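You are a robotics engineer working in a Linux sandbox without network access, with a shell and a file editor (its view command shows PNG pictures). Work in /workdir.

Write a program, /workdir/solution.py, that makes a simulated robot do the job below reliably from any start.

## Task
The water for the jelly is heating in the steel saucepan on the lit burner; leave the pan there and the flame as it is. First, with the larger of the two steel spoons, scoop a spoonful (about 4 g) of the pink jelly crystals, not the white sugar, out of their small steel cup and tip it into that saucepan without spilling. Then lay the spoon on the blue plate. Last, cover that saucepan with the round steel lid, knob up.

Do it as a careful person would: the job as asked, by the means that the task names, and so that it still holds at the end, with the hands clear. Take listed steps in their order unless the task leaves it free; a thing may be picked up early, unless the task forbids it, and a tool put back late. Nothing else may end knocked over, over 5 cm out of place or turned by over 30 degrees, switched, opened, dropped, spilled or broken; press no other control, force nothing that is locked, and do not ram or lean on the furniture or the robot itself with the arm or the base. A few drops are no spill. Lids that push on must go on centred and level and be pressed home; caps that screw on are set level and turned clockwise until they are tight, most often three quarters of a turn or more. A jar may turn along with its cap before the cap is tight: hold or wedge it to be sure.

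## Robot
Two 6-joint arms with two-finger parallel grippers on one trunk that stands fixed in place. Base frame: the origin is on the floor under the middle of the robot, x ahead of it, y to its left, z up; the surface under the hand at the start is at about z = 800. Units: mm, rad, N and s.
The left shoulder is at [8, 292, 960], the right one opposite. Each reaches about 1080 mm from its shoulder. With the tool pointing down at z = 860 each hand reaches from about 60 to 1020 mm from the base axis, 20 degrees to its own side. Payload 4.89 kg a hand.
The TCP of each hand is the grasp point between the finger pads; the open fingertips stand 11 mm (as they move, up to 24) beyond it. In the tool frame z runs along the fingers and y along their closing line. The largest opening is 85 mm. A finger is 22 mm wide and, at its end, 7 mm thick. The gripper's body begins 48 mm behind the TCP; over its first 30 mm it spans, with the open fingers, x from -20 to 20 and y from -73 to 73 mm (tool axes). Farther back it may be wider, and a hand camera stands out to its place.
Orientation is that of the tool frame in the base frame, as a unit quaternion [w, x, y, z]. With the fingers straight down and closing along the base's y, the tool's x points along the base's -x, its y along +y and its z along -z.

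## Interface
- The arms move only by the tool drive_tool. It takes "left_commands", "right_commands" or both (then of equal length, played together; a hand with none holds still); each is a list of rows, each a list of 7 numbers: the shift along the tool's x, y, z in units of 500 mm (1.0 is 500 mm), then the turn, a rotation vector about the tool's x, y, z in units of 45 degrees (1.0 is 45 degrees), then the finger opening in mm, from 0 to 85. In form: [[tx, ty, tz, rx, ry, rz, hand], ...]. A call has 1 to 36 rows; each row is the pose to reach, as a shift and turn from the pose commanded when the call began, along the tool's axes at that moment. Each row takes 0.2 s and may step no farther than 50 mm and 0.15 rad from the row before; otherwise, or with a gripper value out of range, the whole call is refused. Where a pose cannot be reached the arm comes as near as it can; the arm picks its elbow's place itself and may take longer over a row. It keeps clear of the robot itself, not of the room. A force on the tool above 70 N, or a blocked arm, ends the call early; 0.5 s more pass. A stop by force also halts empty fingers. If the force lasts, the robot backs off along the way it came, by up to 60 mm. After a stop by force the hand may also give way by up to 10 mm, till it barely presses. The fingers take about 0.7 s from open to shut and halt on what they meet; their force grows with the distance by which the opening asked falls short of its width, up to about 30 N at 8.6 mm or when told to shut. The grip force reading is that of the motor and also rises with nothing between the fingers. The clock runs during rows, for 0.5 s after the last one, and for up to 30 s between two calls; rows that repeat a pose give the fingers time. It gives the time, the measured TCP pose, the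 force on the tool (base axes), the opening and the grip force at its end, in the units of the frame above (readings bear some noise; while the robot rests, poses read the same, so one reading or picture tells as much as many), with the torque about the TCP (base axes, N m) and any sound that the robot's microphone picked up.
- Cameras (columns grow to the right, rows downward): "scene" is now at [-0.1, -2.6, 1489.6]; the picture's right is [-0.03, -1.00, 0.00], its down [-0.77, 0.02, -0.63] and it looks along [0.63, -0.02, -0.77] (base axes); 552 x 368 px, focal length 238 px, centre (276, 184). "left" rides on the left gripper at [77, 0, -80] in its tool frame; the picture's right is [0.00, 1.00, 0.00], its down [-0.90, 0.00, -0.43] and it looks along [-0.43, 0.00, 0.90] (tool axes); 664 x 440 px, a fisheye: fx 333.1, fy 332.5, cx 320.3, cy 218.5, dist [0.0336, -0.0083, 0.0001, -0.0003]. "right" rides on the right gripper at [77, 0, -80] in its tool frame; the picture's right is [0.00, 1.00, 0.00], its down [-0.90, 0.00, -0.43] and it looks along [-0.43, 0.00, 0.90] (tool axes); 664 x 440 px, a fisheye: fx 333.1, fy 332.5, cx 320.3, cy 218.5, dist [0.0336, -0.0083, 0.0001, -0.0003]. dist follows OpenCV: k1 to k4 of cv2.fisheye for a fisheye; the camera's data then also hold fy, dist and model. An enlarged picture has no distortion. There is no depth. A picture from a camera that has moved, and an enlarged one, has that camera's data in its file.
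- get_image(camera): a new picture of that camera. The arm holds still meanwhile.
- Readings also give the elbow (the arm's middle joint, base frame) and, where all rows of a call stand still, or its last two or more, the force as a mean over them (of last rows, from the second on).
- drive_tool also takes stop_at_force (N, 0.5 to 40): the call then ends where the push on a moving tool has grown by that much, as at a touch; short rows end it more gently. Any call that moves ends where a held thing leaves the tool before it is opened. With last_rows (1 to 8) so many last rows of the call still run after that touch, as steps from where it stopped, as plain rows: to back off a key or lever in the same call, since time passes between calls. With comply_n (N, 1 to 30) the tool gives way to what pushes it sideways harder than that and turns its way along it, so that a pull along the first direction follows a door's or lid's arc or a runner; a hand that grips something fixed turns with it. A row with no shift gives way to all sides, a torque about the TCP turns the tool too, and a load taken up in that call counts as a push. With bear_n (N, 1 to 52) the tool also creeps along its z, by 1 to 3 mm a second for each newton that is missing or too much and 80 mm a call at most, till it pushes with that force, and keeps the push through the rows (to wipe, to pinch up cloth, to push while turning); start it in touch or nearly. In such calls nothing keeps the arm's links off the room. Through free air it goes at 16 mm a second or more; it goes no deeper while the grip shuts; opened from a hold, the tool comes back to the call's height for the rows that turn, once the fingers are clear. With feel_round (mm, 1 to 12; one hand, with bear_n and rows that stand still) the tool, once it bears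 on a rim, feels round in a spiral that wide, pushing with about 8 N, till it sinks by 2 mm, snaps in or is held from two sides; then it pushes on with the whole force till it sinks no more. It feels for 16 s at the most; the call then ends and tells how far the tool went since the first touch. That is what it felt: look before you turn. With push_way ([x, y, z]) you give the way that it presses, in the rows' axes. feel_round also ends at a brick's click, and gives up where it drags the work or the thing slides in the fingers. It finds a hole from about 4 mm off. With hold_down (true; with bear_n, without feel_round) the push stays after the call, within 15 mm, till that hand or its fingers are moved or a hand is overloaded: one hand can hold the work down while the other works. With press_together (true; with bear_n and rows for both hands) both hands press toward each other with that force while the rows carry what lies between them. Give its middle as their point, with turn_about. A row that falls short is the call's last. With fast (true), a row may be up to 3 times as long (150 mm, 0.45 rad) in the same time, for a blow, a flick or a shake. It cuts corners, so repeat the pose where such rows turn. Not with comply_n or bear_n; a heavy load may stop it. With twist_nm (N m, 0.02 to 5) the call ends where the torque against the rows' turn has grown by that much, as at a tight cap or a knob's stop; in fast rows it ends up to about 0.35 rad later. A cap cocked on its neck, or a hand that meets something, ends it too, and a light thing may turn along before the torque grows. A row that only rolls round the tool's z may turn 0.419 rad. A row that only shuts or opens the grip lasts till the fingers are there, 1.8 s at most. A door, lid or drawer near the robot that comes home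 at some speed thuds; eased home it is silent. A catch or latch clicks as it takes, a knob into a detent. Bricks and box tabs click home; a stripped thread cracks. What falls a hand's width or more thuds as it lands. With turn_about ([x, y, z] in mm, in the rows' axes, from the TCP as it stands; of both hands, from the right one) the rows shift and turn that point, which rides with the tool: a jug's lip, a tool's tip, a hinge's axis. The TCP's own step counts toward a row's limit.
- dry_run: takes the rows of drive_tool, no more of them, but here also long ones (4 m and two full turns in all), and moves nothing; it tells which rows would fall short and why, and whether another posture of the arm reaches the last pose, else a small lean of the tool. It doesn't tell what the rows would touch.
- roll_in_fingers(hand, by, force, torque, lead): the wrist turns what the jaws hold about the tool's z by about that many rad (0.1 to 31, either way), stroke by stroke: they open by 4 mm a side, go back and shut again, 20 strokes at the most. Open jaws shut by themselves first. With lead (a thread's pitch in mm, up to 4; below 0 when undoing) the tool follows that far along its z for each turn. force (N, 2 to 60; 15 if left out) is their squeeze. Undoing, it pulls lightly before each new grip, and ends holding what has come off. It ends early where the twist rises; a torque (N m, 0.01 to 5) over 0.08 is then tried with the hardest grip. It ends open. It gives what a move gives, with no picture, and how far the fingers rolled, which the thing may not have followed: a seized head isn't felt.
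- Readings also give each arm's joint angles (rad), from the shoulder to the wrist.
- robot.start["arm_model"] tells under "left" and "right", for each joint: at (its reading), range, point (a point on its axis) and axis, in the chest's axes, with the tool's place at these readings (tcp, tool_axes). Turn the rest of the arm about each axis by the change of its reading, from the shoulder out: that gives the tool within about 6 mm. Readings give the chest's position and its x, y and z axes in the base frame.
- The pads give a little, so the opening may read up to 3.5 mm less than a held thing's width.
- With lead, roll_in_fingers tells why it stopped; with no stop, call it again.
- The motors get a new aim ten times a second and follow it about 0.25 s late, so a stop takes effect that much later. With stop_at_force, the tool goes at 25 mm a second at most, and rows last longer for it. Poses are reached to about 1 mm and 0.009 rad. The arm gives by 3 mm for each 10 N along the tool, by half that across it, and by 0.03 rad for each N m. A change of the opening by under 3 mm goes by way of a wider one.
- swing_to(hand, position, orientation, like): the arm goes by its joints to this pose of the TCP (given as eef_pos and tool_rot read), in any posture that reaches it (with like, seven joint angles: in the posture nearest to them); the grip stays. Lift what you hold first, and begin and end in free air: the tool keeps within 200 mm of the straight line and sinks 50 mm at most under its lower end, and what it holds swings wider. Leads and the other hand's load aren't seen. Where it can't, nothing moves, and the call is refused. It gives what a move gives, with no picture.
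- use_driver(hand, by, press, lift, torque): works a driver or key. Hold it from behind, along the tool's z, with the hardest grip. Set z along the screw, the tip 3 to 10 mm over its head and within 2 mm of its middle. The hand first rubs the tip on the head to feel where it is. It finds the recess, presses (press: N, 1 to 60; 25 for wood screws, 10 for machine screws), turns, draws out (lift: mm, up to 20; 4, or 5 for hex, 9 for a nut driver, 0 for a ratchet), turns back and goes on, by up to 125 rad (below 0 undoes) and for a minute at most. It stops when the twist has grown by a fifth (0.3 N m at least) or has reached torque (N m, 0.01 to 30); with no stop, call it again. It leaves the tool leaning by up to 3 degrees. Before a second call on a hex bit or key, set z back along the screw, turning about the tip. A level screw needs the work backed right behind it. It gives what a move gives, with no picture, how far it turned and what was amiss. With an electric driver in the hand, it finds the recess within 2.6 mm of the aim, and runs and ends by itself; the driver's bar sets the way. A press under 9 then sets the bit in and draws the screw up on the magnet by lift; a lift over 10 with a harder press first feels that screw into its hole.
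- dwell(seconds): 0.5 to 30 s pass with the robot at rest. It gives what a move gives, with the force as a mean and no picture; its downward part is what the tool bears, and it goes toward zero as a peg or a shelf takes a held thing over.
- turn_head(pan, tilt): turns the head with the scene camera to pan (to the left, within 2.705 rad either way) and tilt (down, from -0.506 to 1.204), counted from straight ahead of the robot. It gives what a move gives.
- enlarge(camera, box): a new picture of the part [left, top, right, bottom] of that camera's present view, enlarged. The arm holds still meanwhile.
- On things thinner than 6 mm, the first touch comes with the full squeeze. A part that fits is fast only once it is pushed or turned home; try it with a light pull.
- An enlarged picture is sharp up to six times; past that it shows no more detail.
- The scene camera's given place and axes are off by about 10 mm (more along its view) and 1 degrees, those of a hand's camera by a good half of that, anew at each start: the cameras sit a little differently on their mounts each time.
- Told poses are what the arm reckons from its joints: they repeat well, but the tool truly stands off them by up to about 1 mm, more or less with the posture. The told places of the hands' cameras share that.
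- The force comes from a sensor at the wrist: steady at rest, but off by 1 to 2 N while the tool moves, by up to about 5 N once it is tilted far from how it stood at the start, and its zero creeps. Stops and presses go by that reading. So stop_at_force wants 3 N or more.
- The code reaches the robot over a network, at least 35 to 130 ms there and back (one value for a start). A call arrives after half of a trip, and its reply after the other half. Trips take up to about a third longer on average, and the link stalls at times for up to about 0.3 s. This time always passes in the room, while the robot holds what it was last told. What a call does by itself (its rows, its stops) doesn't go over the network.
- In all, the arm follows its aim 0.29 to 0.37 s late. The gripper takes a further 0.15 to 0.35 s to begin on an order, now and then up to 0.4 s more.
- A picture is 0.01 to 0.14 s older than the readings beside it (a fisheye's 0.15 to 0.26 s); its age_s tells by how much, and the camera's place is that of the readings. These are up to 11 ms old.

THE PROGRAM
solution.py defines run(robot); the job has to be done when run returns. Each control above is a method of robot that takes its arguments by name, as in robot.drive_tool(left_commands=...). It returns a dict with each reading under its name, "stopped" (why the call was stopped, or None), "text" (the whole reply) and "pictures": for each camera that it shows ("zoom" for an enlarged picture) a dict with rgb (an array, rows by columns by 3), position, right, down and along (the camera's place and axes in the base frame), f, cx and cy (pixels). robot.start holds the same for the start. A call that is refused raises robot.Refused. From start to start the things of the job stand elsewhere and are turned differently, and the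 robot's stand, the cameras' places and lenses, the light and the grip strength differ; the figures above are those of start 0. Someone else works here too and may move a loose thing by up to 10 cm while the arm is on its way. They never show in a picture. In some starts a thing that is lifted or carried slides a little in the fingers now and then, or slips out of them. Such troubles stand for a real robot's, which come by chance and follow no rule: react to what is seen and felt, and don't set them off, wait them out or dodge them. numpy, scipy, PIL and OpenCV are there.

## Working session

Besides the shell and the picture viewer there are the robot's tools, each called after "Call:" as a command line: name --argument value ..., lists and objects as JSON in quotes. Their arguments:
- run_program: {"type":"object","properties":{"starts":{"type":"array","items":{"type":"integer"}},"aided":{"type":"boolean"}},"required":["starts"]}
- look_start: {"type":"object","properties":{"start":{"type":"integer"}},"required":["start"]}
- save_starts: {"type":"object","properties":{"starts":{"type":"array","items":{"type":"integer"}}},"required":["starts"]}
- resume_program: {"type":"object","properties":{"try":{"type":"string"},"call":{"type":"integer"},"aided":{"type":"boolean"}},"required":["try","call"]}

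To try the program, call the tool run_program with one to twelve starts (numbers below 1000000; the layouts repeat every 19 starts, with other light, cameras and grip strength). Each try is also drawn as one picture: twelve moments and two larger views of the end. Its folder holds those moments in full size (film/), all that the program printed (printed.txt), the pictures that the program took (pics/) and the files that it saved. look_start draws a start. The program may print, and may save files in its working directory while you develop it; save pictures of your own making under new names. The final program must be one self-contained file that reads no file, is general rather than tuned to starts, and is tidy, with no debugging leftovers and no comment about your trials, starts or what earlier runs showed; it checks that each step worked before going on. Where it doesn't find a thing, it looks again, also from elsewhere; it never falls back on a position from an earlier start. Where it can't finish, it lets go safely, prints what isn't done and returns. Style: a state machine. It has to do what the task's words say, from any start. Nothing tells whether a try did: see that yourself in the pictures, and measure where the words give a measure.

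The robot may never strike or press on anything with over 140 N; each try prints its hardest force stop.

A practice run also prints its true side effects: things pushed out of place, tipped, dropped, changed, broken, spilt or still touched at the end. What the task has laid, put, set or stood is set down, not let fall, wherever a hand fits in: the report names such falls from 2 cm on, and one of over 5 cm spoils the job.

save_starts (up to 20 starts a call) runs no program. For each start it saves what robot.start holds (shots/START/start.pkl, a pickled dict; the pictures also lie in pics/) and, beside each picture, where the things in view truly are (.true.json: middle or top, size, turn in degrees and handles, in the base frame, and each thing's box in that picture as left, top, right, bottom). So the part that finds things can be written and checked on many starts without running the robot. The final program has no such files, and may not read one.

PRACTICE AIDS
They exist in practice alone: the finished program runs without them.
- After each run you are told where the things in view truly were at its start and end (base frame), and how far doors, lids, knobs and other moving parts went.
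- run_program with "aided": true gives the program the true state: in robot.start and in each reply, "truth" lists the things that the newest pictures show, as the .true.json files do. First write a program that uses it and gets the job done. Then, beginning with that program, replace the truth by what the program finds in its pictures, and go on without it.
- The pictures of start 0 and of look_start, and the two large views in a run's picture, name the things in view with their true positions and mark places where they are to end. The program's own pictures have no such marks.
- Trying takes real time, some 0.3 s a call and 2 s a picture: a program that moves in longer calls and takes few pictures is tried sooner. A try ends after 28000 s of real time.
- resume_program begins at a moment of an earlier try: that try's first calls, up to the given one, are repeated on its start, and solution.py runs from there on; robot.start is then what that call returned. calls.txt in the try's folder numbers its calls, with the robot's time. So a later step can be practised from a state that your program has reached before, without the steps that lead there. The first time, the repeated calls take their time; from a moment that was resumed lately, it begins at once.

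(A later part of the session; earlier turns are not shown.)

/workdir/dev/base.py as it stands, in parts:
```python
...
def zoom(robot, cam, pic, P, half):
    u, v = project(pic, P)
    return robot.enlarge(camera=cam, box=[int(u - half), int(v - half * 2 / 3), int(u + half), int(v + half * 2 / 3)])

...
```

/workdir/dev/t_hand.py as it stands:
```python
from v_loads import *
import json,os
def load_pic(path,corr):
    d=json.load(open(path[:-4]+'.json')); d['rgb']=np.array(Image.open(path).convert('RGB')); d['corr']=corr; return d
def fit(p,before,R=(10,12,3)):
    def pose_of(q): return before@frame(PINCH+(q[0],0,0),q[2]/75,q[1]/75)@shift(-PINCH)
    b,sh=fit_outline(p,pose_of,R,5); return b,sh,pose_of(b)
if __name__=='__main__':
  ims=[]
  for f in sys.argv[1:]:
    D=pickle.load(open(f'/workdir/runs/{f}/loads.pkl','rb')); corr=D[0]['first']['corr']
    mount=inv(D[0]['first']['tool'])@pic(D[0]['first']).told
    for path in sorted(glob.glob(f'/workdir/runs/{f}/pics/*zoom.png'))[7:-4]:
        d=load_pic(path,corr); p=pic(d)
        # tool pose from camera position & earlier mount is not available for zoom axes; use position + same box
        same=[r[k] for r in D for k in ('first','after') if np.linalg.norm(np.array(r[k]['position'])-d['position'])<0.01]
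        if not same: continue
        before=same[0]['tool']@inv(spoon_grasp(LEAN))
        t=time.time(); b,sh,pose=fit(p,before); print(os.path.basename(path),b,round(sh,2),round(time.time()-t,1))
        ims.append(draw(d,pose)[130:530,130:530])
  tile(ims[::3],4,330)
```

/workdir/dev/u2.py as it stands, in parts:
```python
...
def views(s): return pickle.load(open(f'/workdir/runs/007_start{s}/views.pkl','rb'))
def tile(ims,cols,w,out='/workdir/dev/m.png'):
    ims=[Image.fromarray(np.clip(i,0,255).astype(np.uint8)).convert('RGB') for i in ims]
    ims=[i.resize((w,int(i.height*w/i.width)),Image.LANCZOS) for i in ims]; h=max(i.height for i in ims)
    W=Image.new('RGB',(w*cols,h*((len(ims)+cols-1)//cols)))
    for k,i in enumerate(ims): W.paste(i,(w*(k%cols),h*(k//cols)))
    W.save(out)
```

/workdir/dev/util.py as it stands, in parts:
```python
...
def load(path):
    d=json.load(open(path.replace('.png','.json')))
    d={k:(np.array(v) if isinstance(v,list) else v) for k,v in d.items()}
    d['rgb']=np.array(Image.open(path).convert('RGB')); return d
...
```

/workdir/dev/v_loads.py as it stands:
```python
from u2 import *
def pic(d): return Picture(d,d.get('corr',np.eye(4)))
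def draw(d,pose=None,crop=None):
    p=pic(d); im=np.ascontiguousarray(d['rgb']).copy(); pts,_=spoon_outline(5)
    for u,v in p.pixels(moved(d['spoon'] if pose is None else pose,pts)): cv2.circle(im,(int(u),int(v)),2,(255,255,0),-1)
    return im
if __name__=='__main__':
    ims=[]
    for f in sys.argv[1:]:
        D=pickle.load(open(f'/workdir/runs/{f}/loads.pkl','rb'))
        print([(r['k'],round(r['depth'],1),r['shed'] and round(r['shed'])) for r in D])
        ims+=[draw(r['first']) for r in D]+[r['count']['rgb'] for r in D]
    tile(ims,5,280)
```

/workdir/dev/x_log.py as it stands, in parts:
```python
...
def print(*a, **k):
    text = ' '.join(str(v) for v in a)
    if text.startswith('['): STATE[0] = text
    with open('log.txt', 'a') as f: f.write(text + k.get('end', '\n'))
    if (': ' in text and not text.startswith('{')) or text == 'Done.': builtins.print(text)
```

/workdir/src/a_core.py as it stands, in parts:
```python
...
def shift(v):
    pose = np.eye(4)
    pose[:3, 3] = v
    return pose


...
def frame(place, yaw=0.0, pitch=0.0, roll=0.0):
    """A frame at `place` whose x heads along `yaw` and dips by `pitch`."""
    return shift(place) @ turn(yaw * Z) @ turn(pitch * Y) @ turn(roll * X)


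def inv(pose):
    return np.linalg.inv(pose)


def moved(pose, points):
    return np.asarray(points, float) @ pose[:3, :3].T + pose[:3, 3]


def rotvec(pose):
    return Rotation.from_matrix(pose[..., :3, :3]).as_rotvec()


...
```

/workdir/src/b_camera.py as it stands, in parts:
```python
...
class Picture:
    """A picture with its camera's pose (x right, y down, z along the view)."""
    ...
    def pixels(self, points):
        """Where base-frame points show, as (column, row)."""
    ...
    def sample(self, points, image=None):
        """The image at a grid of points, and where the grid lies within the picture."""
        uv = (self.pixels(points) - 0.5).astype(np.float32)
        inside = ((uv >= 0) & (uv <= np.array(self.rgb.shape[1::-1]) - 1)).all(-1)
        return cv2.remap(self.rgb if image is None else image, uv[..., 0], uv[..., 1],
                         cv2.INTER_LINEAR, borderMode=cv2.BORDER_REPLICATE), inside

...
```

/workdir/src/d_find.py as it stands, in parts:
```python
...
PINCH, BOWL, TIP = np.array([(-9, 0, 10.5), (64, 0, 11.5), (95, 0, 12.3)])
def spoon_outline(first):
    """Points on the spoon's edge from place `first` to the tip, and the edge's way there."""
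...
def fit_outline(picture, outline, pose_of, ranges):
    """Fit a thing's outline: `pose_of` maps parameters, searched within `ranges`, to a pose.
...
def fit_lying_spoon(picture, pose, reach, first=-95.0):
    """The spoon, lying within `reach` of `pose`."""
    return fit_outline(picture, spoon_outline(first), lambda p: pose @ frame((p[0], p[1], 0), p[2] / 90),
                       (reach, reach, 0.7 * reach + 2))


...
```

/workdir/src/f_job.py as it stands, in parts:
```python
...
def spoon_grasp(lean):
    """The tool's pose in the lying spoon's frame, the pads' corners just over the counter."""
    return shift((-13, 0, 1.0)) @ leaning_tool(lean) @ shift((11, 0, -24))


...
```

Call:
run_program --starts '[21,22,26,28,32,25,20,30]'

```text
start 21: the program ran to its end; ended at 247 s after 118 calls; force stops 0; side effects: none; picture: runs/011_start21/film.png
truly, at the start (base frame, mm): steel spoon middle [440.0, -112.0, 809.0], turned -11.0 degrees; steel cup of jelly crystals middle [515.0, 89.0, 821.0], turned 121.0 degrees; steel saucepan middle [797.0, 6.0, 970.0], turned 175.0 degrees; side plate middle [535.0, -320.0, 810.0], turned 73.0 degrees; saucepan lid middle [504.0, 361.0, 816.0], turned -59.0 degrees
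truly, at the end (base frame, mm): steel spoon middle [533.0, -321.0, 822.0], turned 91.0 degrees; steel cup of jelly crystals middle [515.0, 89.0, 821.0], turned 121.0 degrees; steel saucepan middle [797.0, 6.0, 970.0], turned 175.0 degrees; side plate middle [535.0, -320.0, 810.0], turned 73.0 degrees; saucepan lid middle [863.0, 0.0, 1006.0], turned 34.0 degrees
truly, parts that move: left burner knob turns from 0 (shut) to 140 (open) degrees: 90 at the start, 90 to 90 on the way, 90 at the end; right burner knob turns from 0 (shut) to 140 (open) degrees: 0 at the start, 0 to 0 on the way, 0 at the end; right crockery cupboard door turns from 0 (shut) to 108 (open) degrees: 0 at the start, 0 to 0 on the way, 0 at the end; store cupboard door turns from 0 (shut) to 108 (open) degrees: 0 at the start, 0 to 0 on the way, 0 at the end
take_spoon: the fingers missed the spoon
cover: left arm: what it held has slipped out
Done.

start 22: the program ran to its end; ended at 121 s after 51 calls; force stops 0; side effects: none; picture: runs/011_start22/film.png
truly, at the start (base frame, mm): steel spoon middle [491.0, -31.0, 809.0], turned 15.0 degrees; steel cup of jelly crystals middle [466.0, 97.0, 821.0], turned 178.0 degrees; steel saucepan middle [747.0, 6.0, 970.0], turned 175.0 degrees; side plate middle [424.0, -254.0, 810.0], turned -41.0 degrees; saucepan lid middle [465.0, 424.0, 816.0], turned 54.0 degrees
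truly, at the end (base frame, mm): steel spoon middle [500.0, 38.0, 809.0], turned 28.0 degrees; steel cup of jelly crystals middle [466.0, 97.0, 821.0], turned 178.0 degrees; steel saucepan middle [747.0, 6.0, 970.0], turned 175.0 degrees; side plate middle [424.0, -254.0, 810.0], turned -41.0 degrees; saucepan lid middle [465.0, 424.0, 816.0], turned 54.0 degrees; blue measuring spoon middle [470.0, -526.0, 808.0], turned -90.0 degrees
truly, parts that move: left burner knob turns from 0 (shut) to 140 (open) degrees: 90 at the start, 90 to 90 on the way, 90 at the end; right burner knob turns from 0 (shut) to 140 (open) degrees: 0 at the start, 0 to 0 on the way, 0 at the end; right crockery cupboard door turns from 0 (shut) to 108 (open) degrees: 0 at the start, 0 to 0 on the way, 0 at the end
take_spoon: the spoon is not where it was
take_spoon: no room to grasp the spoon
take_spoon: no room to grasp the spoon
take_spoon: no room to grasp the spoon
Not done: tip the crystals into the pan; lay the spoon on the plate; cover the pan

start 26: the program ran to its end; ended at 106 s after 47 calls; force stops 0; side effects: none; picture: runs/011_start26/film.png
truly, at the start (base frame, mm): steel spoon middle [523.0, 26.0, 809.0], turned 159.0 degrees; steel cup of jelly crystals middle [466.0, 154.0, 821.0], turned -177.0 degrees; steel saucepan middle [797.0, 56.0, 970.0], turned 175.0 degrees; side plate middle [544.0, -244.0, 810.0], turned 174.0 degrees; saucepan lid middle [565.0, 309.0, 816.0], turned -91.0 degrees; left burner knob middle [679.0, 53.0, 856.0], turned to 90.0 degrees (shut 0.0, open 140.0)
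truly, at the end (base frame, mm): steel spoon middle [523.0, 26.0, 809.0], turned 159.0 degrees; steel cup of jelly crystals middle [466.0, 154.0, 821.0], turned -177.0 degrees; steel saucepan middle [797.0, 56.0, 970.0], turned 175.0 degrees; side plate middle [544.0, -244.0, 810.0], turned 174.0 degrees; saucepan lid middle [565.0, 309.0, 816.0], turned -91.0 degrees
truly, parts that move: left burner knob turns from 0 (shut) to 140 (open) degrees: 90 at the start, 90 to 90 on the way, 90 at the end; right burner knob turns from 0 (shut) to 140 (open) degrees: 0 at the start, 0 to 0 on the way, 0 at the end
take_spoon: right arm: no clear way
take_spoon: right arm: no clear way
take_spoon: right arm: no clear way
take_spoon: right arm: no clear way
Not done: tip the crystals into the pan; lay the spoon on the plate; cover the pan

start 28: the program ran to its end; ended at 162 s after 89 calls; force stops 0; side effects: none; picture: runs/011_start28/film.png
truly, at the start (base frame, mm): steel spoon middle [391.0, -94.0, 809.0], turned 5.0 degrees; steel cup of jelly crystals middle [512.0, 36.0, 821.0], turned 162.0 degrees; steel saucepan middle [747.0, -44.0, 970.0], turned 175.0 degrees; side plate middle [405.0, -250.0, 810.0], turned -4.0 degrees; saucepan lid middle [425.0, 241.0, 816.0], turned -127.0 degrees; left burner knob middle [629.0, -47.0, 856.0], turned to 90.0 degrees (shut 0.0, open 140.0)
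truly, at the end (base frame, mm): steel spoon middle [391.0, -96.0, 809.0], turned 5.0 degrees; steel cup of jelly crystals middle [512.0, 36.0, 821.0], turned 162.0 degrees; steel saucepan middle [747.0, -44.0, 970.0], turned 175.0 degrees; side plate middle [405.0, -250.0, 810.0], turned -4.0 degrees; saucepan lid middle [425.0, 241.0, 816.0], turned -127.0 degrees
truly, parts that move: left burner knob turns from 0 (shut) to 140 (open) degrees: 90 at the start, 90 to 90 on the way, 90 at the end; right burner knob turns from 0 (shut) to 140 (open) degrees: 0 at the start, 0 to 0 on the way, 0 at the end; right crockery cupboard door turns from 0 (shut) to 108 (open) degrees: 0 at the start, 0 to 0 on the way, 0 at the end
relay_spoon: no free spot to turn the spoon on
relay_spoon: no free spot to turn the spoon on
relay_spoon: no free spot to turn the spoon on
relay_spoon: no free spot to turn the spoon on
Not done: tip the crystals into the pan; lay the spoon on the plate; cover the pan

start 32: the program ran to its end; ended at 228 s after 112 calls; force stops 0; side effects: none; picture: runs/011_start32/film.png
truly, at the start (base frame, mm): steel spoon middle [570.0, 35.0, 809.0], turned 151.0 degrees; steel cup of jelly crystals middle [564.0, 180.0, 821.0], turned 135.0 degrees; steel saucepan middle [797.0, 56.0, 970.0], turned 175.0 degrees; side plate middle [484.0, -191.0, 810.0], turned 151.0 degrees; saucepan lid middle [497.0, 369.0, 816.0], turned 136.0 degrees; left burner knob middle [679.0, 53.0, 856.0], turned to 90.0 degrees (shut 0.0, open 140.0)
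truly, at the end (base frame, mm): steel spoon middle [483.0, -192.0, 823.0], turned 81.0 degrees; steel cup of jelly crystals middle [564.0, 180.0, 821.0], turned 135.0 degrees; steel saucepan middle [797.0, 56.0, 970.0], turned 175.0 degrees; side plate middle [484.0, -191.0, 810.0], turned 151.0 degrees; saucepan lid middle [865.0, 52.0, 1006.0], turned -124.0 degrees
truly, parts that move: left burner knob turns from 0 (shut) to 140 (open) degrees: 90 at the start, 90 to 90 on the way, 90 at the end; right burner knob turns from 0 (shut) to 140 (open) degrees: 0 at the start, 0 to 0 on the way, 0 at the end; right crockery cupboard door turns from 0 (shut) to 108 (open) degrees: 0 at the start, 0 to 0 on the way, 0 at the end
take_spoon: the spoon is not where it was
Done.

start 25: the program ran to its end; ended at 195 s after 87 calls; force stops 0; side effects: none; picture: runs/011_start25/film.png
truly, at the start (base frame, mm): steel spoon middle [636.0, 19.0, 809.0], turned -2.0 degrees; steel cup of jelly crystals middle [462.0, 103.0, 821.0], turned -129.0 degrees; steel saucepan middle [847.0, 6.0, 970.0], turned 175.0 degrees; side plate middle [619.0, -133.0, 810.0], turned 94.0 degrees; saucepan lid middle [515.0, 364.0, 816.0], turned 91.0 degrees
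truly, at the end (base frame, mm): steel spoon middle [618.0, -134.0, 822.0], turned 80.0 degrees; steel cup of jelly crystals middle [462.0, 103.0, 821.0], turned -129.0 degrees; steel saucepan middle [847.0, 6.0, 970.0], turned 175.0 degrees; side plate middle [619.0, -133.0, 810.0], turned 94.0 degrees; saucepan lid middle [915.0, 4.0, 1006.0], turned 151.0 degrees
truly, parts that move: left burner knob turns from 0 (shut) to 140 (open) degrees: 90 at the start, 90 to 90 on the way, 90 at the end; right burner knob turns from 0 (shut) to 140 (open) degrees: 0 at the start, 0 to 0 on the way, 0 at the end; right crockery cupboard door turns from 0 (shut) to 108 (open) degrees: 0 at the start, 0 to 0 on the way, 0 at the end
Done.

start 20: the program ran to its end; ended at 224 s after 104 calls; force stops 0; side effects: none; picture: runs/011_start20/film.png
truly, at the start (base frame, mm): steel spoon middle [601.0, -66.0, 809.0], turned 26.0 degrees; steel cup of jelly crystals middle [649.0, 79.0, 821.0], turned 169.0 degrees; steel saucepan middle [847.0, 6.0, 970.0], turned 175.0 degrees; side plate middle [575.0, -282.0, 810.0], turned 145.0 degrees; saucepan lid middle [528.0, 299.0, 816.0], turned -44.0 degrees; right burner knob middle [729.0, -352.0, 856.0], turned to 0.0 degrees (shut 0.0, open 140.0); left burner knob middle [729.0, 3.0, 856.0], turned to 90.0 degrees (shut 0.0, open 140.0)
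truly, at the end (base frame, mm): steel spoon middle [573.0, -280.0, 822.0], turned 20.0 degrees; steel cup of jelly crystals middle [649.0, 79.0, 821.0], turned 169.0 degrees; steel saucepan middle [847.0, 6.0, 970.0], turned 175.0 degrees; side plate middle [575.0, -282.0, 810.0], turned 145.0 degrees; saucepan lid middle [916.0, 4.0, 1006.0], turned -1.0 degrees
truly, parts that move: right burner knob turns from 0 (shut) to 140 (open) degrees: 0 at the start, 0 to 0 on the way, 0 at the end; left burner knob turns from 0 (shut) to 140 (open) degrees: 90 at the start, 90 to 90 on the way, 90 at the end; right crockery cupboard door turns from 0 (shut) to 108 (open) degrees: 0 at the start, 0 to 0 on the way, 0 at the end
take_lid: the fingers missed the knob
Done.

start 30: the program ran to its end; ended at 179 s after 80 calls; force stops 0; side effects: none; picture: runs/011_start30/film.png
truly, at the start (base frame, mm): steel spoon middle [449.0, 41.0, 809.0], turned 173.0 degrees; steel cup of jelly crystals middle [399.0, 165.0, 821.0], turned -55.0 degrees; steel saucepan middle [747.0, 56.0, 970.0], turned 175.0 degrees; side plate middle [462.0, -169.0, 810.0], turned -76.0 degrees; saucepan lid middle [446.0, 372.0, 816.0], turned 107.0 degrees; round cake mould middle [695.0, 365.0, 829.0], turned -90.0 degrees; banana slice middle [646.0, 568.0, 818.0], turned -41.0 degrees; spoilt banana slice middle [684.0, 540.0, 809.0], turned 96.0 degrees; mango cube middle [732.0, 541.0, 827.0], turned -113.0 degrees; mango cube middle [704.0, 563.0, 825.0], turned -153.0 degrees; banana slice middle [646.0, 569.0, 809.0], turned -35.0 degrees; left burner knob middle [629.0, 53.0, 856.0], turned to 90.0 degrees (shut 0.0, open 140.0)
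truly, at the end (base frame, mm): steel spoon middle [586.0, 5.0, 851.0], turned 157.0 degrees; steel cup of jelly crystals middle [399.0, 165.0, 821.0], turned -55.0 degrees; steel saucepan middle [747.0, 56.0, 970.0], turned 175.0 degrees; side plate middle [462.0, -169.0, 810.0], turned -76.0 degrees; saucepan lid middle [446.0, 372.0, 816.0], turned 107.0 degrees; blue measuring spoon middle [470.0, -475.0, 808.0], turned -90.0 degrees
truly, parts that move: left burner knob turns from 0 (shut) to 140 (open) degrees: 90 at the start, 90 to 90 on the way, 90 at the end; right burner knob turns from 0 (shut) to 140 (open) degrees: 0 at the start, 0 to 0 on the way, 0 at the end; right crockery cupboard door turns from 0 (shut) to 108 (open) degrees: 0 at the start, 0 to 0 on the way, 0 at the end
relay_spoon: right arm: what it held has slipped out
relay_spoon: right arm: what it held has slipped out
take_spoon: the spoon is not where it was
take_spoon: the spoon is not where it was
take_spoon: the spoon is not where it was
take_spoon: the spoon is not where it was
Not done: tip the crystals into the pan; lay the spoon on the plate; cover the pan
```

```bash
cd /workdir/runs; for s in 21 30; do echo "== $s"; cut -c1-170 011_start$s/log.txt | tail -n +5 | grep -v "^\[recover\] \[survey\]"; done; for s in 22 26 28 32 25 20; do echo "== $s"; grep -E "gripped|in hand|set down|lid down|^.*spoon \[" 011_start$s/log.txt | cut -c1-110 | head -16; done
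```

```text
== 21
[take_spoon] spoon [ 440.7 -116.5  800. ] -10.9 0.98
spoon [ 441.6 -114.4  800. ] -10.6 0.87
gripped 40.0 0.0 [-2.9  3.3  1.6]
take_spoon: the fingers missed the spoon
[resume] [take_spoon] spoon [ 534.1 -133.4  800. ] -10.9 0.99
spoon [ 532.9 -133.   800. ] -10.8 0.83
gripped 40.0 8.2 [-3.   3.5  1.1]
in hand [ 0.1 -1.3  2.1] [ 8. -2. -1.] 0.8 8.2
[scoop] measure cup 0.82 [516.1  88.4 841.5] [8.1 0.4 0. ] 0.17
measure cup 0.68 [516.8  89.4 841.5] [0.8 0.9 0. ] 0.22
in hand [-1.  -1.2  1. ] [ 9. -1. -1.] 0.81 8.2
[weigh] in hand [-0.5 -1.4  2.2] [ 7. -2. -1.] 0.78 8.2
spoonful 4.0
[pour] measure pan 0.87 [ 8.652e+02 -3.000e-01  9.915e+02] [-3.7  1.8  0. ] 0.4
in hand [-1.  -1.3  1.9] [ 5. -2. -1.] 0.82 8.2
in hand [-0.7 -1.2  1.4] [ 4. -1. -1.] 0.9 8.2
[lay_spoon] measure plate 0.68 [ 533.9 -320.5  819.5] [-2.1  7.5  0. ] 0.87
in hand [-0.8 -1.6  2.1] [ 8. -2. -1.] 0.9 8.2
set down True [ 0.5 -0.2  0.2] [ 3.4  1.8 -0.1]
[check_spoon] measure plate 1.0 [ 536.5 -322.2  819.5] [ 2.6 -1.7  0. ] 0.19
spoon [ 533.9 -323.5  813.1] 91.2 0.96
[resume] [calibrate_left] view 1.0 view 1.0 view 1.0 view 1.0 calibrated [503.9 360.7 804.7] [-2.2  0.5  7.9] 0.42
measure pan 1.0 [ 8.643e+02 -2.000e-01  9.915e+02] [-4.7  2.   0. ] 0.8
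[take_lid] measure lid 0.81 [504.  359.1 804.7] [ 0.1 -1.5  0. ] 0.07
gripped -59.99999999999999 31.4 [ 0.1 -0.7 -0.5]
lid in hand [ 0.2 -0.  -9.2] [-0.  0.  0.] 1.0 24.4
[cover] cover 2.0 29.999999999999996
cover: left arm: what it held has slipped out
[resume] [take_lid] measure lid 0.82 [501.8 358.7 804.7] [ 3.8 -3.3  0. ] 0.04
gripped -59.99999999999999 31.4 [-0.2  0.1 -0.6]
lid in hand [ 0.2  0.5 -0.8] [-0.  -0.3 -0. ] 0.99 31.4
[cover] cover 2.0 29.999999999999996
lid in hand [-1.  -2.7 -2. ] [-0.  -0.3 -0. ] 0.8 30.7
lid down True [-0.4  0.4  0.5] [0.7 0.3 1.4]
[check_lid] measure lid 0.93 [863.8  -1.  993.5] [-0.5 -0.8  0. ] 0.28
[resume] Done.
== 30
[take_spoon] spoon [448.3  40.1 800. ] 173.2 0.97
spoon [448.8  41.6 800. ] 172.9 0.92
gripped 25.0 7.9 [-1.9  0.   1.8]
in hand [-9.   7.4  0.8] [-18.  -2.   5.] 0.6 0.0
[relay_spoon] relay_spoon: right arm: what it held has slipped out
[resume] [take_spoon] spoon [454.5  39.2 800. ] 171.3 0.96
spoon [453.1  39.5 800. ] 171.3 0.88
gripped 25.0 7.9 [-1.1  0.3  1. ]
in hand [-5.5  4.8 20.6] [ 18. -15.   6.] 0.95 7.9
[relay_spoon] relay_spoon: right arm: what it held has slipped out
[resume] [take_spoon] spoon [586.6   2.9 800. ] 158.9 0.49
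take_spoon: the spoon is not where it was
[resume] [take_spoon] spoon [587.1   3.4 800. ] 159.2 0.49
take_spoon: the spoon is not where it was
[resume] [take_spoon] spoon [588.   3. 800.] 159.1 0.49
take_spoon: the spoon is not where it was
[resume] [take_spoon] spoon [586.5   2.7 800. ] 159.1 0.49
take_spoon: the spoon is not where it was
[give_up] Not done: tip the crystals into the pan; lay the spoon on the plate; cover the pan
== 22
[take_spoon] spoon [489.4 -32.4 800. ] 17.1 0.98
spoon [494.9 -25.7 800. ] 18.5 0.51
[resume] [take_spoon] spoon [498.5  38.1 800. ] 31.6 0.8
[resume] [take_spoon] spoon [499.1  36.8 800. ] 31.4 0.81
[resume] [take_spoon] spoon [498.8  38.3 800. ] 31.6 0.8
== 26
[take_spoon] spoon [522.   25.6 800. ] 158.6 0.98
[resume] [take_spoon] spoon [522.2  26.5 800. ] 158.6 0.97
[resume] [take_spoon] spoon [521.8  26.6 800. ] 158.6 0.96
[resume] [take_spoon] spoon [522.1  26.5 800. ] 158.4 0.95
== 28
[take_spoon] spoon [390.4 -97.1 800. ] 5.6 0.95
spoon [391.8 -96.8 800. ] 5.6 0.93
gripped 25.0 8.0 [ 1.  -0.7 -0.1]
in hand [-6.6 -1.6 22. ] [ 12. -17.   1.] 0.89 8.0
in hand [-5.4 -2.5 19.7] [  7. -15.  -1.] 0.81 8.0
in hand [-6.5 -2.9 20.8] [ 12. -16.  -1.] 0.83 8.0
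in hand [-5.9 -2.4 19.6] [  6. -15.  -1.] 0.82 8.0
[give_up] set down True [ 0.8  0.3 -0.7] [ 0.7 -0.8  0.4]
== 32
[take_spoon] spoon [570.7  34.8 800. ] 151.2 0.93
spoon [576.1  40.1 800. ] 153.8 0.44
[resume] [take_spoon] spoon [519.4 108.5 800. ] 146.3 0.81
spoon [516.8 108.7 800. ] 142.8 0.77
gripped 25.0 8.0 [ 0.7 -1.   1.1]
in hand [-6.5  1.2 21.7] [ 16. -17.   4.] 0.88 8.0
[relay_spoon] set down True [0.  0.3 0.8] [ 0.6 -0.9  2. ]
[take_spoon] spoon [517.6 -10.4 800. ] 173.2 0.95
spoon [516.8  -8.8 800. ] 173.5 0.89
gripped 40.0 8.4 [ 0.8 -0.1  1.4]
in hand [-0.3 -1.1  2.1] [ 8. -2. -1.] 0.86 8.4
in hand [-0.3 -0.1  1.7] [ 8. -1.  0.] 0.85 8.4
[weigh] in hand [ 1.3 -0.7  2.6] [10. -2. -0.] 0.81 8.4
in hand [ 0.5 -0.4  2.8] [ 7. -2. -0.] 0.83 8.4
in hand [1.3 0.1 2.6] [ 5. -2.  0.] 0.86 8.4
in hand [ 1.  -0.8  3. ] [ 9. -2. -0.] 0.93 8.4
== 25
[take_spoon] spoon [636.1  18.  800. ] -2.4 0.88
spoon [638.4  18.4 800. ] -2.5 0.86
gripped 40.0 8.4 [-0.6  0.3 -0.2]
in hand [-1.2  0.   1.8] [-1. -1. -0.] 0.9 8.4
in hand [-0.7  0.5  0.9] [-2. -1.  0.] 0.91 8.4
[weigh] in hand [0.6 1.3 2.4] [-5. -2.  1.] 0.85 8.4
in hand [-0.3  0.6  2.7] [ 1. -2.  0.] 0.76 8.4
in hand [0.3 1.  2.9] [-1. -2.  1.] 0.92 8.4
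in hand [0.4 0.6 2. ] [ 0. -2.  0.] 0.93 8.4
set down True [0.4 0.  0.7] [-0.9  0.3 -0.3]
spoon [ 617.1 -134.   813.1] 79.7 0.99
gripped -50.0 31.2 [ 4.1 -1.2 -0.2]
lid in hand [-0.2  1.3 -0.3] [0.  0.3 0. ] 0.99 30.8
lid in hand [-0.2  2.5 -0.8] [ 0.  -0.6  0. ] 0.95 30.8
lid down True [-0.4  0.4 -2.4] [ 5.4 -1.2  1.1]
== 20
[take_spoon] spoon [600.3 -66.5 800. ] 25.6 0.91
spoon [601.1 -64.1 800. ] 25.8 0.9
gripped 40.0 8.4 [-0.6  1.4 -0.1]
in hand [-1.7 -1.5  2.2] [-11.  -2.  -1.] 0.83 8.4
in hand [-0.9 -2.2 -1.2] [-11.   1.  -2.] 0.83 8.4
[weigh] in hand [-1.1 -1.9  0.2] [-12.   0.  -2.] 0.84 8.4
in hand [-1.8 -2.6 -0.5] [-15.   1.  -2.] 0.85 8.4
in hand [-2.1 -2.2  0.9] [-16.  -0.  -2.] 0.83 8.4
in hand [-1.4 -3.2 -1. ] [-18.   1.  -3.] 0.93 8.4
set down True [-0.3  0.   0.3] [-0.9  1.   0.8]
spoon [ 572.8 -280.3  813. ] 19.1 0.97
gripped -50.0 0.0 [-1.4 -0.2 -0.8]
gripped -29.999999999999996 31.2 [-2.6 -0.5 -0.5]
lid in hand [-0.2 -0.2  0. ] [ 0.   0.6 -0. ] 1.0 31.2
lid in hand [-1.5 -1.5  1.3] [ 0.  -0.5 -0. ] 0.69 30.8
lid down True [-0.8  0.6  3.9] [-1.4 -0.5 -0.5]
```

View /workdir/runs/011_start30/film.png

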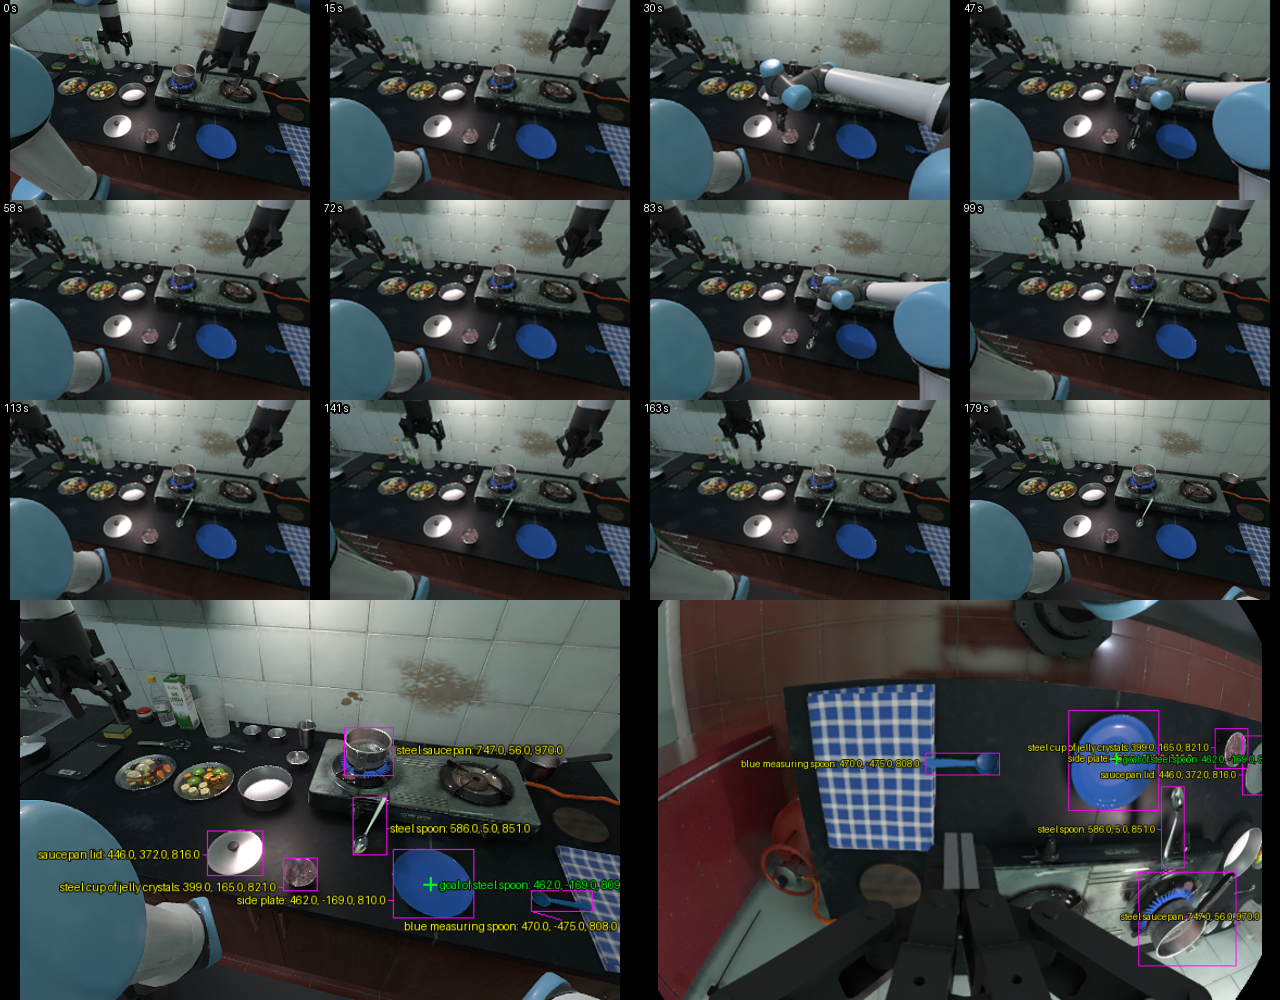

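```bash
cd /workdir/dev && cat > t_roll.py <<'EOF'
from t_hand import *
def tool_of(st,side):
    w,x,y,z=st[side+'_tool_rot']; T=shift(st[side+'_eef_pos']); T[:3,:3]=Rotation.from_quat([x,y,z,w]).as_matrix(); return T
st=pickle.load(open('/workdir/shots/0/start.pkl','rb'))
MOUNT={s:inv(tool_of(st,s))@Picture(st['pictures'][s],np.eye(4)).told for s in ('left','right')}
def finger_outline(half):
    pts=[(11,s*(half+t),z) for s in (-1,1) for t in (0,7) for z in np.arange(-10,21,2.)]
    return np.array(pts,float),np.tile(Z,(len(pts),1))
if __name__=='__main__':
  ims=[]
  for f in sys.argv[1:]:
    K=pickle.load(open(f'/workdir/runs/{f}/kept.pkl','rb')); corr=K[0]['corr']; mount=inv(K[0]['tool'])@pic(K[0]).told
    paths=sorted(glob.glob(f'/workdir/runs/{f}/pics/*zoom.png')); ds=[load_pic(p,corr) for p in paths]
    for k in K:
        if 'take_spoon' not in k['state']: continue
        i=[i for i,d in enumerate(ds) if np.linalg.norm(np.array(d['position'])-k['position'])<0.01 and d['f']==k['f']][0]
        d=ds[i-1]; p=pic(d); tool=p.told@inv(mount); lean=math.acos(-tool[2,2])
        nominal=tool@inv(spoon_grasp(lean)); nominal=shift((800-nominal[2,3])*Z)@nominal
        pose,sh=fit_lying_spoon(p,nominal,12,-25)
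        pose2,sh2=fit_outline(p,spoon_outline(-25),lambda q: pose@frame((q[0],q[1],q[4]),q[2]/90,0,q[3]/15),(2,4,3,7,1))
        pose2,sh2=fit_outline(p,spoon_outline(-25),lambda q: pose2@frame((q[0],q[1],q[4]),q[2]/90,0,q[3]/15),(2,2,2,3,1))
        best=max(((fit_outline(p,finger_outline(h),lambda q: tool@shift((0,q[0],0)),(4,)),h) for h in np.arange(9,19,.25)),key=lambda r:r[0][1])
        (fp,fsh),h=best; e=spoon_grasp(lean)@inv(k['tool'])@k['spoon']
        hy=(inv(tool)@np.r_[moved(pose2,PINCH),1])[1]; hy1=(inv(tool)@np.r_[moved(pose,PINCH),1])[1]
        print(f,f"lean {np.degrees(lean):.0f} lying roll {np.degrees(rotvec(inv(pose)@pose2)[0]):.1f} sh {sh:.2f}/{sh2:.2f} pinch y diff {hy-hy1:.1f} | fingers y {(inv(tool)@fp)[1,3]:.2f} half {h} sh {fsh:.2f} | in hand roll {np.degrees(rotvec(e)[0]):.0f}")
        im=draw(d,pose2)
        for u,v in p.pixels(moved(fp,finger_outline(h)[0])): cv2.circle(im,(int(u),int(v)),1,(255,0,0),-1)
        ims.append(im[100:,130:530])
  tile(ims,4,340)
EOF
python3 t_roll.py 011_start{21,30,28,32,25,20}
```

```text
011_start21 lean 40 lying roll 1.8 sh 0.88/0.96 pinch y diff -0.2 | fingers y 2.76 half 18.75 sh 0.92 | in hand roll 8
011_start30 lean 25 lying roll -3.8 sh 0.90/0.91 pinch y diff 0.0 | fingers y 0.76 half 17.25 sh 0.91 | in hand roll -17
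011_start30 lean 25 lying roll -3.8 sh 0.89/0.93 pinch y diff 0.1 | fingers y 0.76 half 17.25 sh 0.89 | in hand roll 18
011_start28 lean 25 lying roll -2.8 sh 0.93/0.95 pinch y diff 0.2 | fingers y 1.76 half 17.25 sh 0.83 | in hand roll 12
011_start32 lean 25 lying roll -15.2 sh 0.75/0.97 pinch y diff 2.5 | fingers y 2.00 half 17.5 sh 0.97 | in hand roll 16
011_start32 lean 40 lying roll -3.7 sh 0.91/0.96 pinch y diff 0.0 | fingers y 2.00 half 17.5 sh 0.89 | in hand roll 8
011_start25 lean 40 lying roll 29.2 sh 0.43/0.56 pinch y diff -0.5 | fingers y -6.90 half 9.75 sh 0.50 | in hand roll -1
011_start20 lean 39 lying roll -0.9 sh 0.90/0.94 pinch y diff -0.0 | fingers y -1.52 half 17.25 sh 0.94 | in hand roll -11
```

View /workdir/dev/m.png

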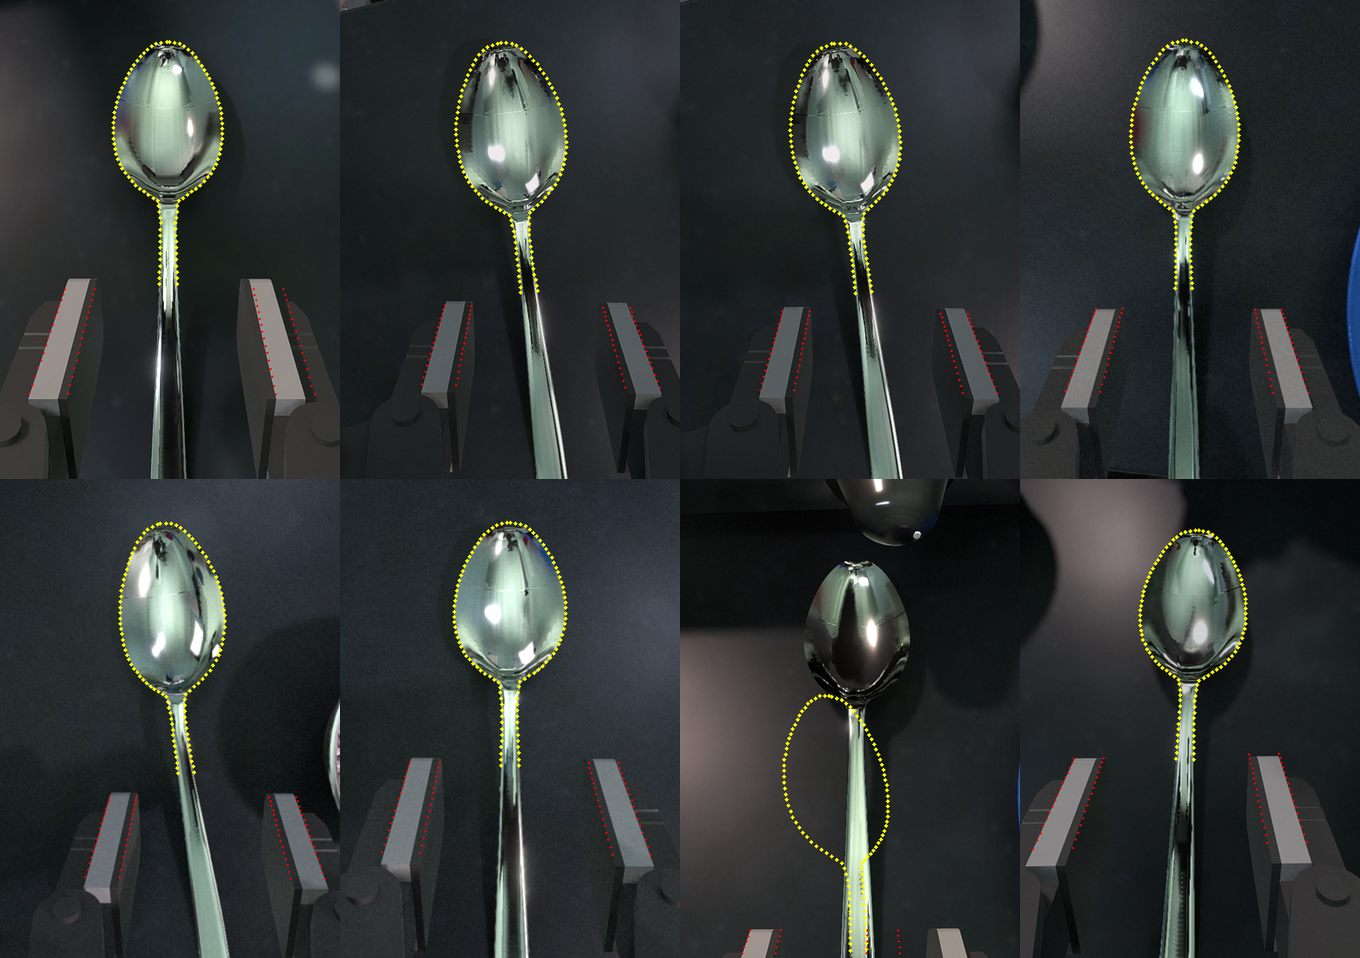

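```bash
cd /workdir/dev && cat > t_fing.py <<'EOF'
from t_roll import *
CORR=pickle.load(open('corr.pkl','rb')); ims=[]
print(st['arm_model']['right']['range'])
for s in (0,3,9):
    v=views(s)
    for key,c in (('survey_r','cup'),('survey_l','lid')):
        d=v[key]; p=Picture(d,CORR[s,c]); T=d['tool']
        y,z=np.meshgrid(np.arange(-75,75,.2),np.arange(25,-60,-.2))
        im,_=p.sample(moved(T,np.stack([0*y+11,y,z],-1))); im=np.clip(255*(im/255)**0.6,0,255).astype(np.uint8).copy()
        for yy in (-49.5,-42.5,42.5,49.5):
            for zz in (11,0,-13,-26): cv2.circle(im,(int((yy+75)*5),int((25-zz)*5)),2,(255,0,0),-1)
        ims.append(im)
tile(ims,2,700)
EOF
python3 t_fing.py
```

```text
[[-2.96706, 2.96706], [-1.65806, 1.95477], [0.0, 0.0], [0.03491, 2.86234], [-1.15192, 4.76475], [-2.96706, 2.96706], [-3.05433, 3.05433]]
```

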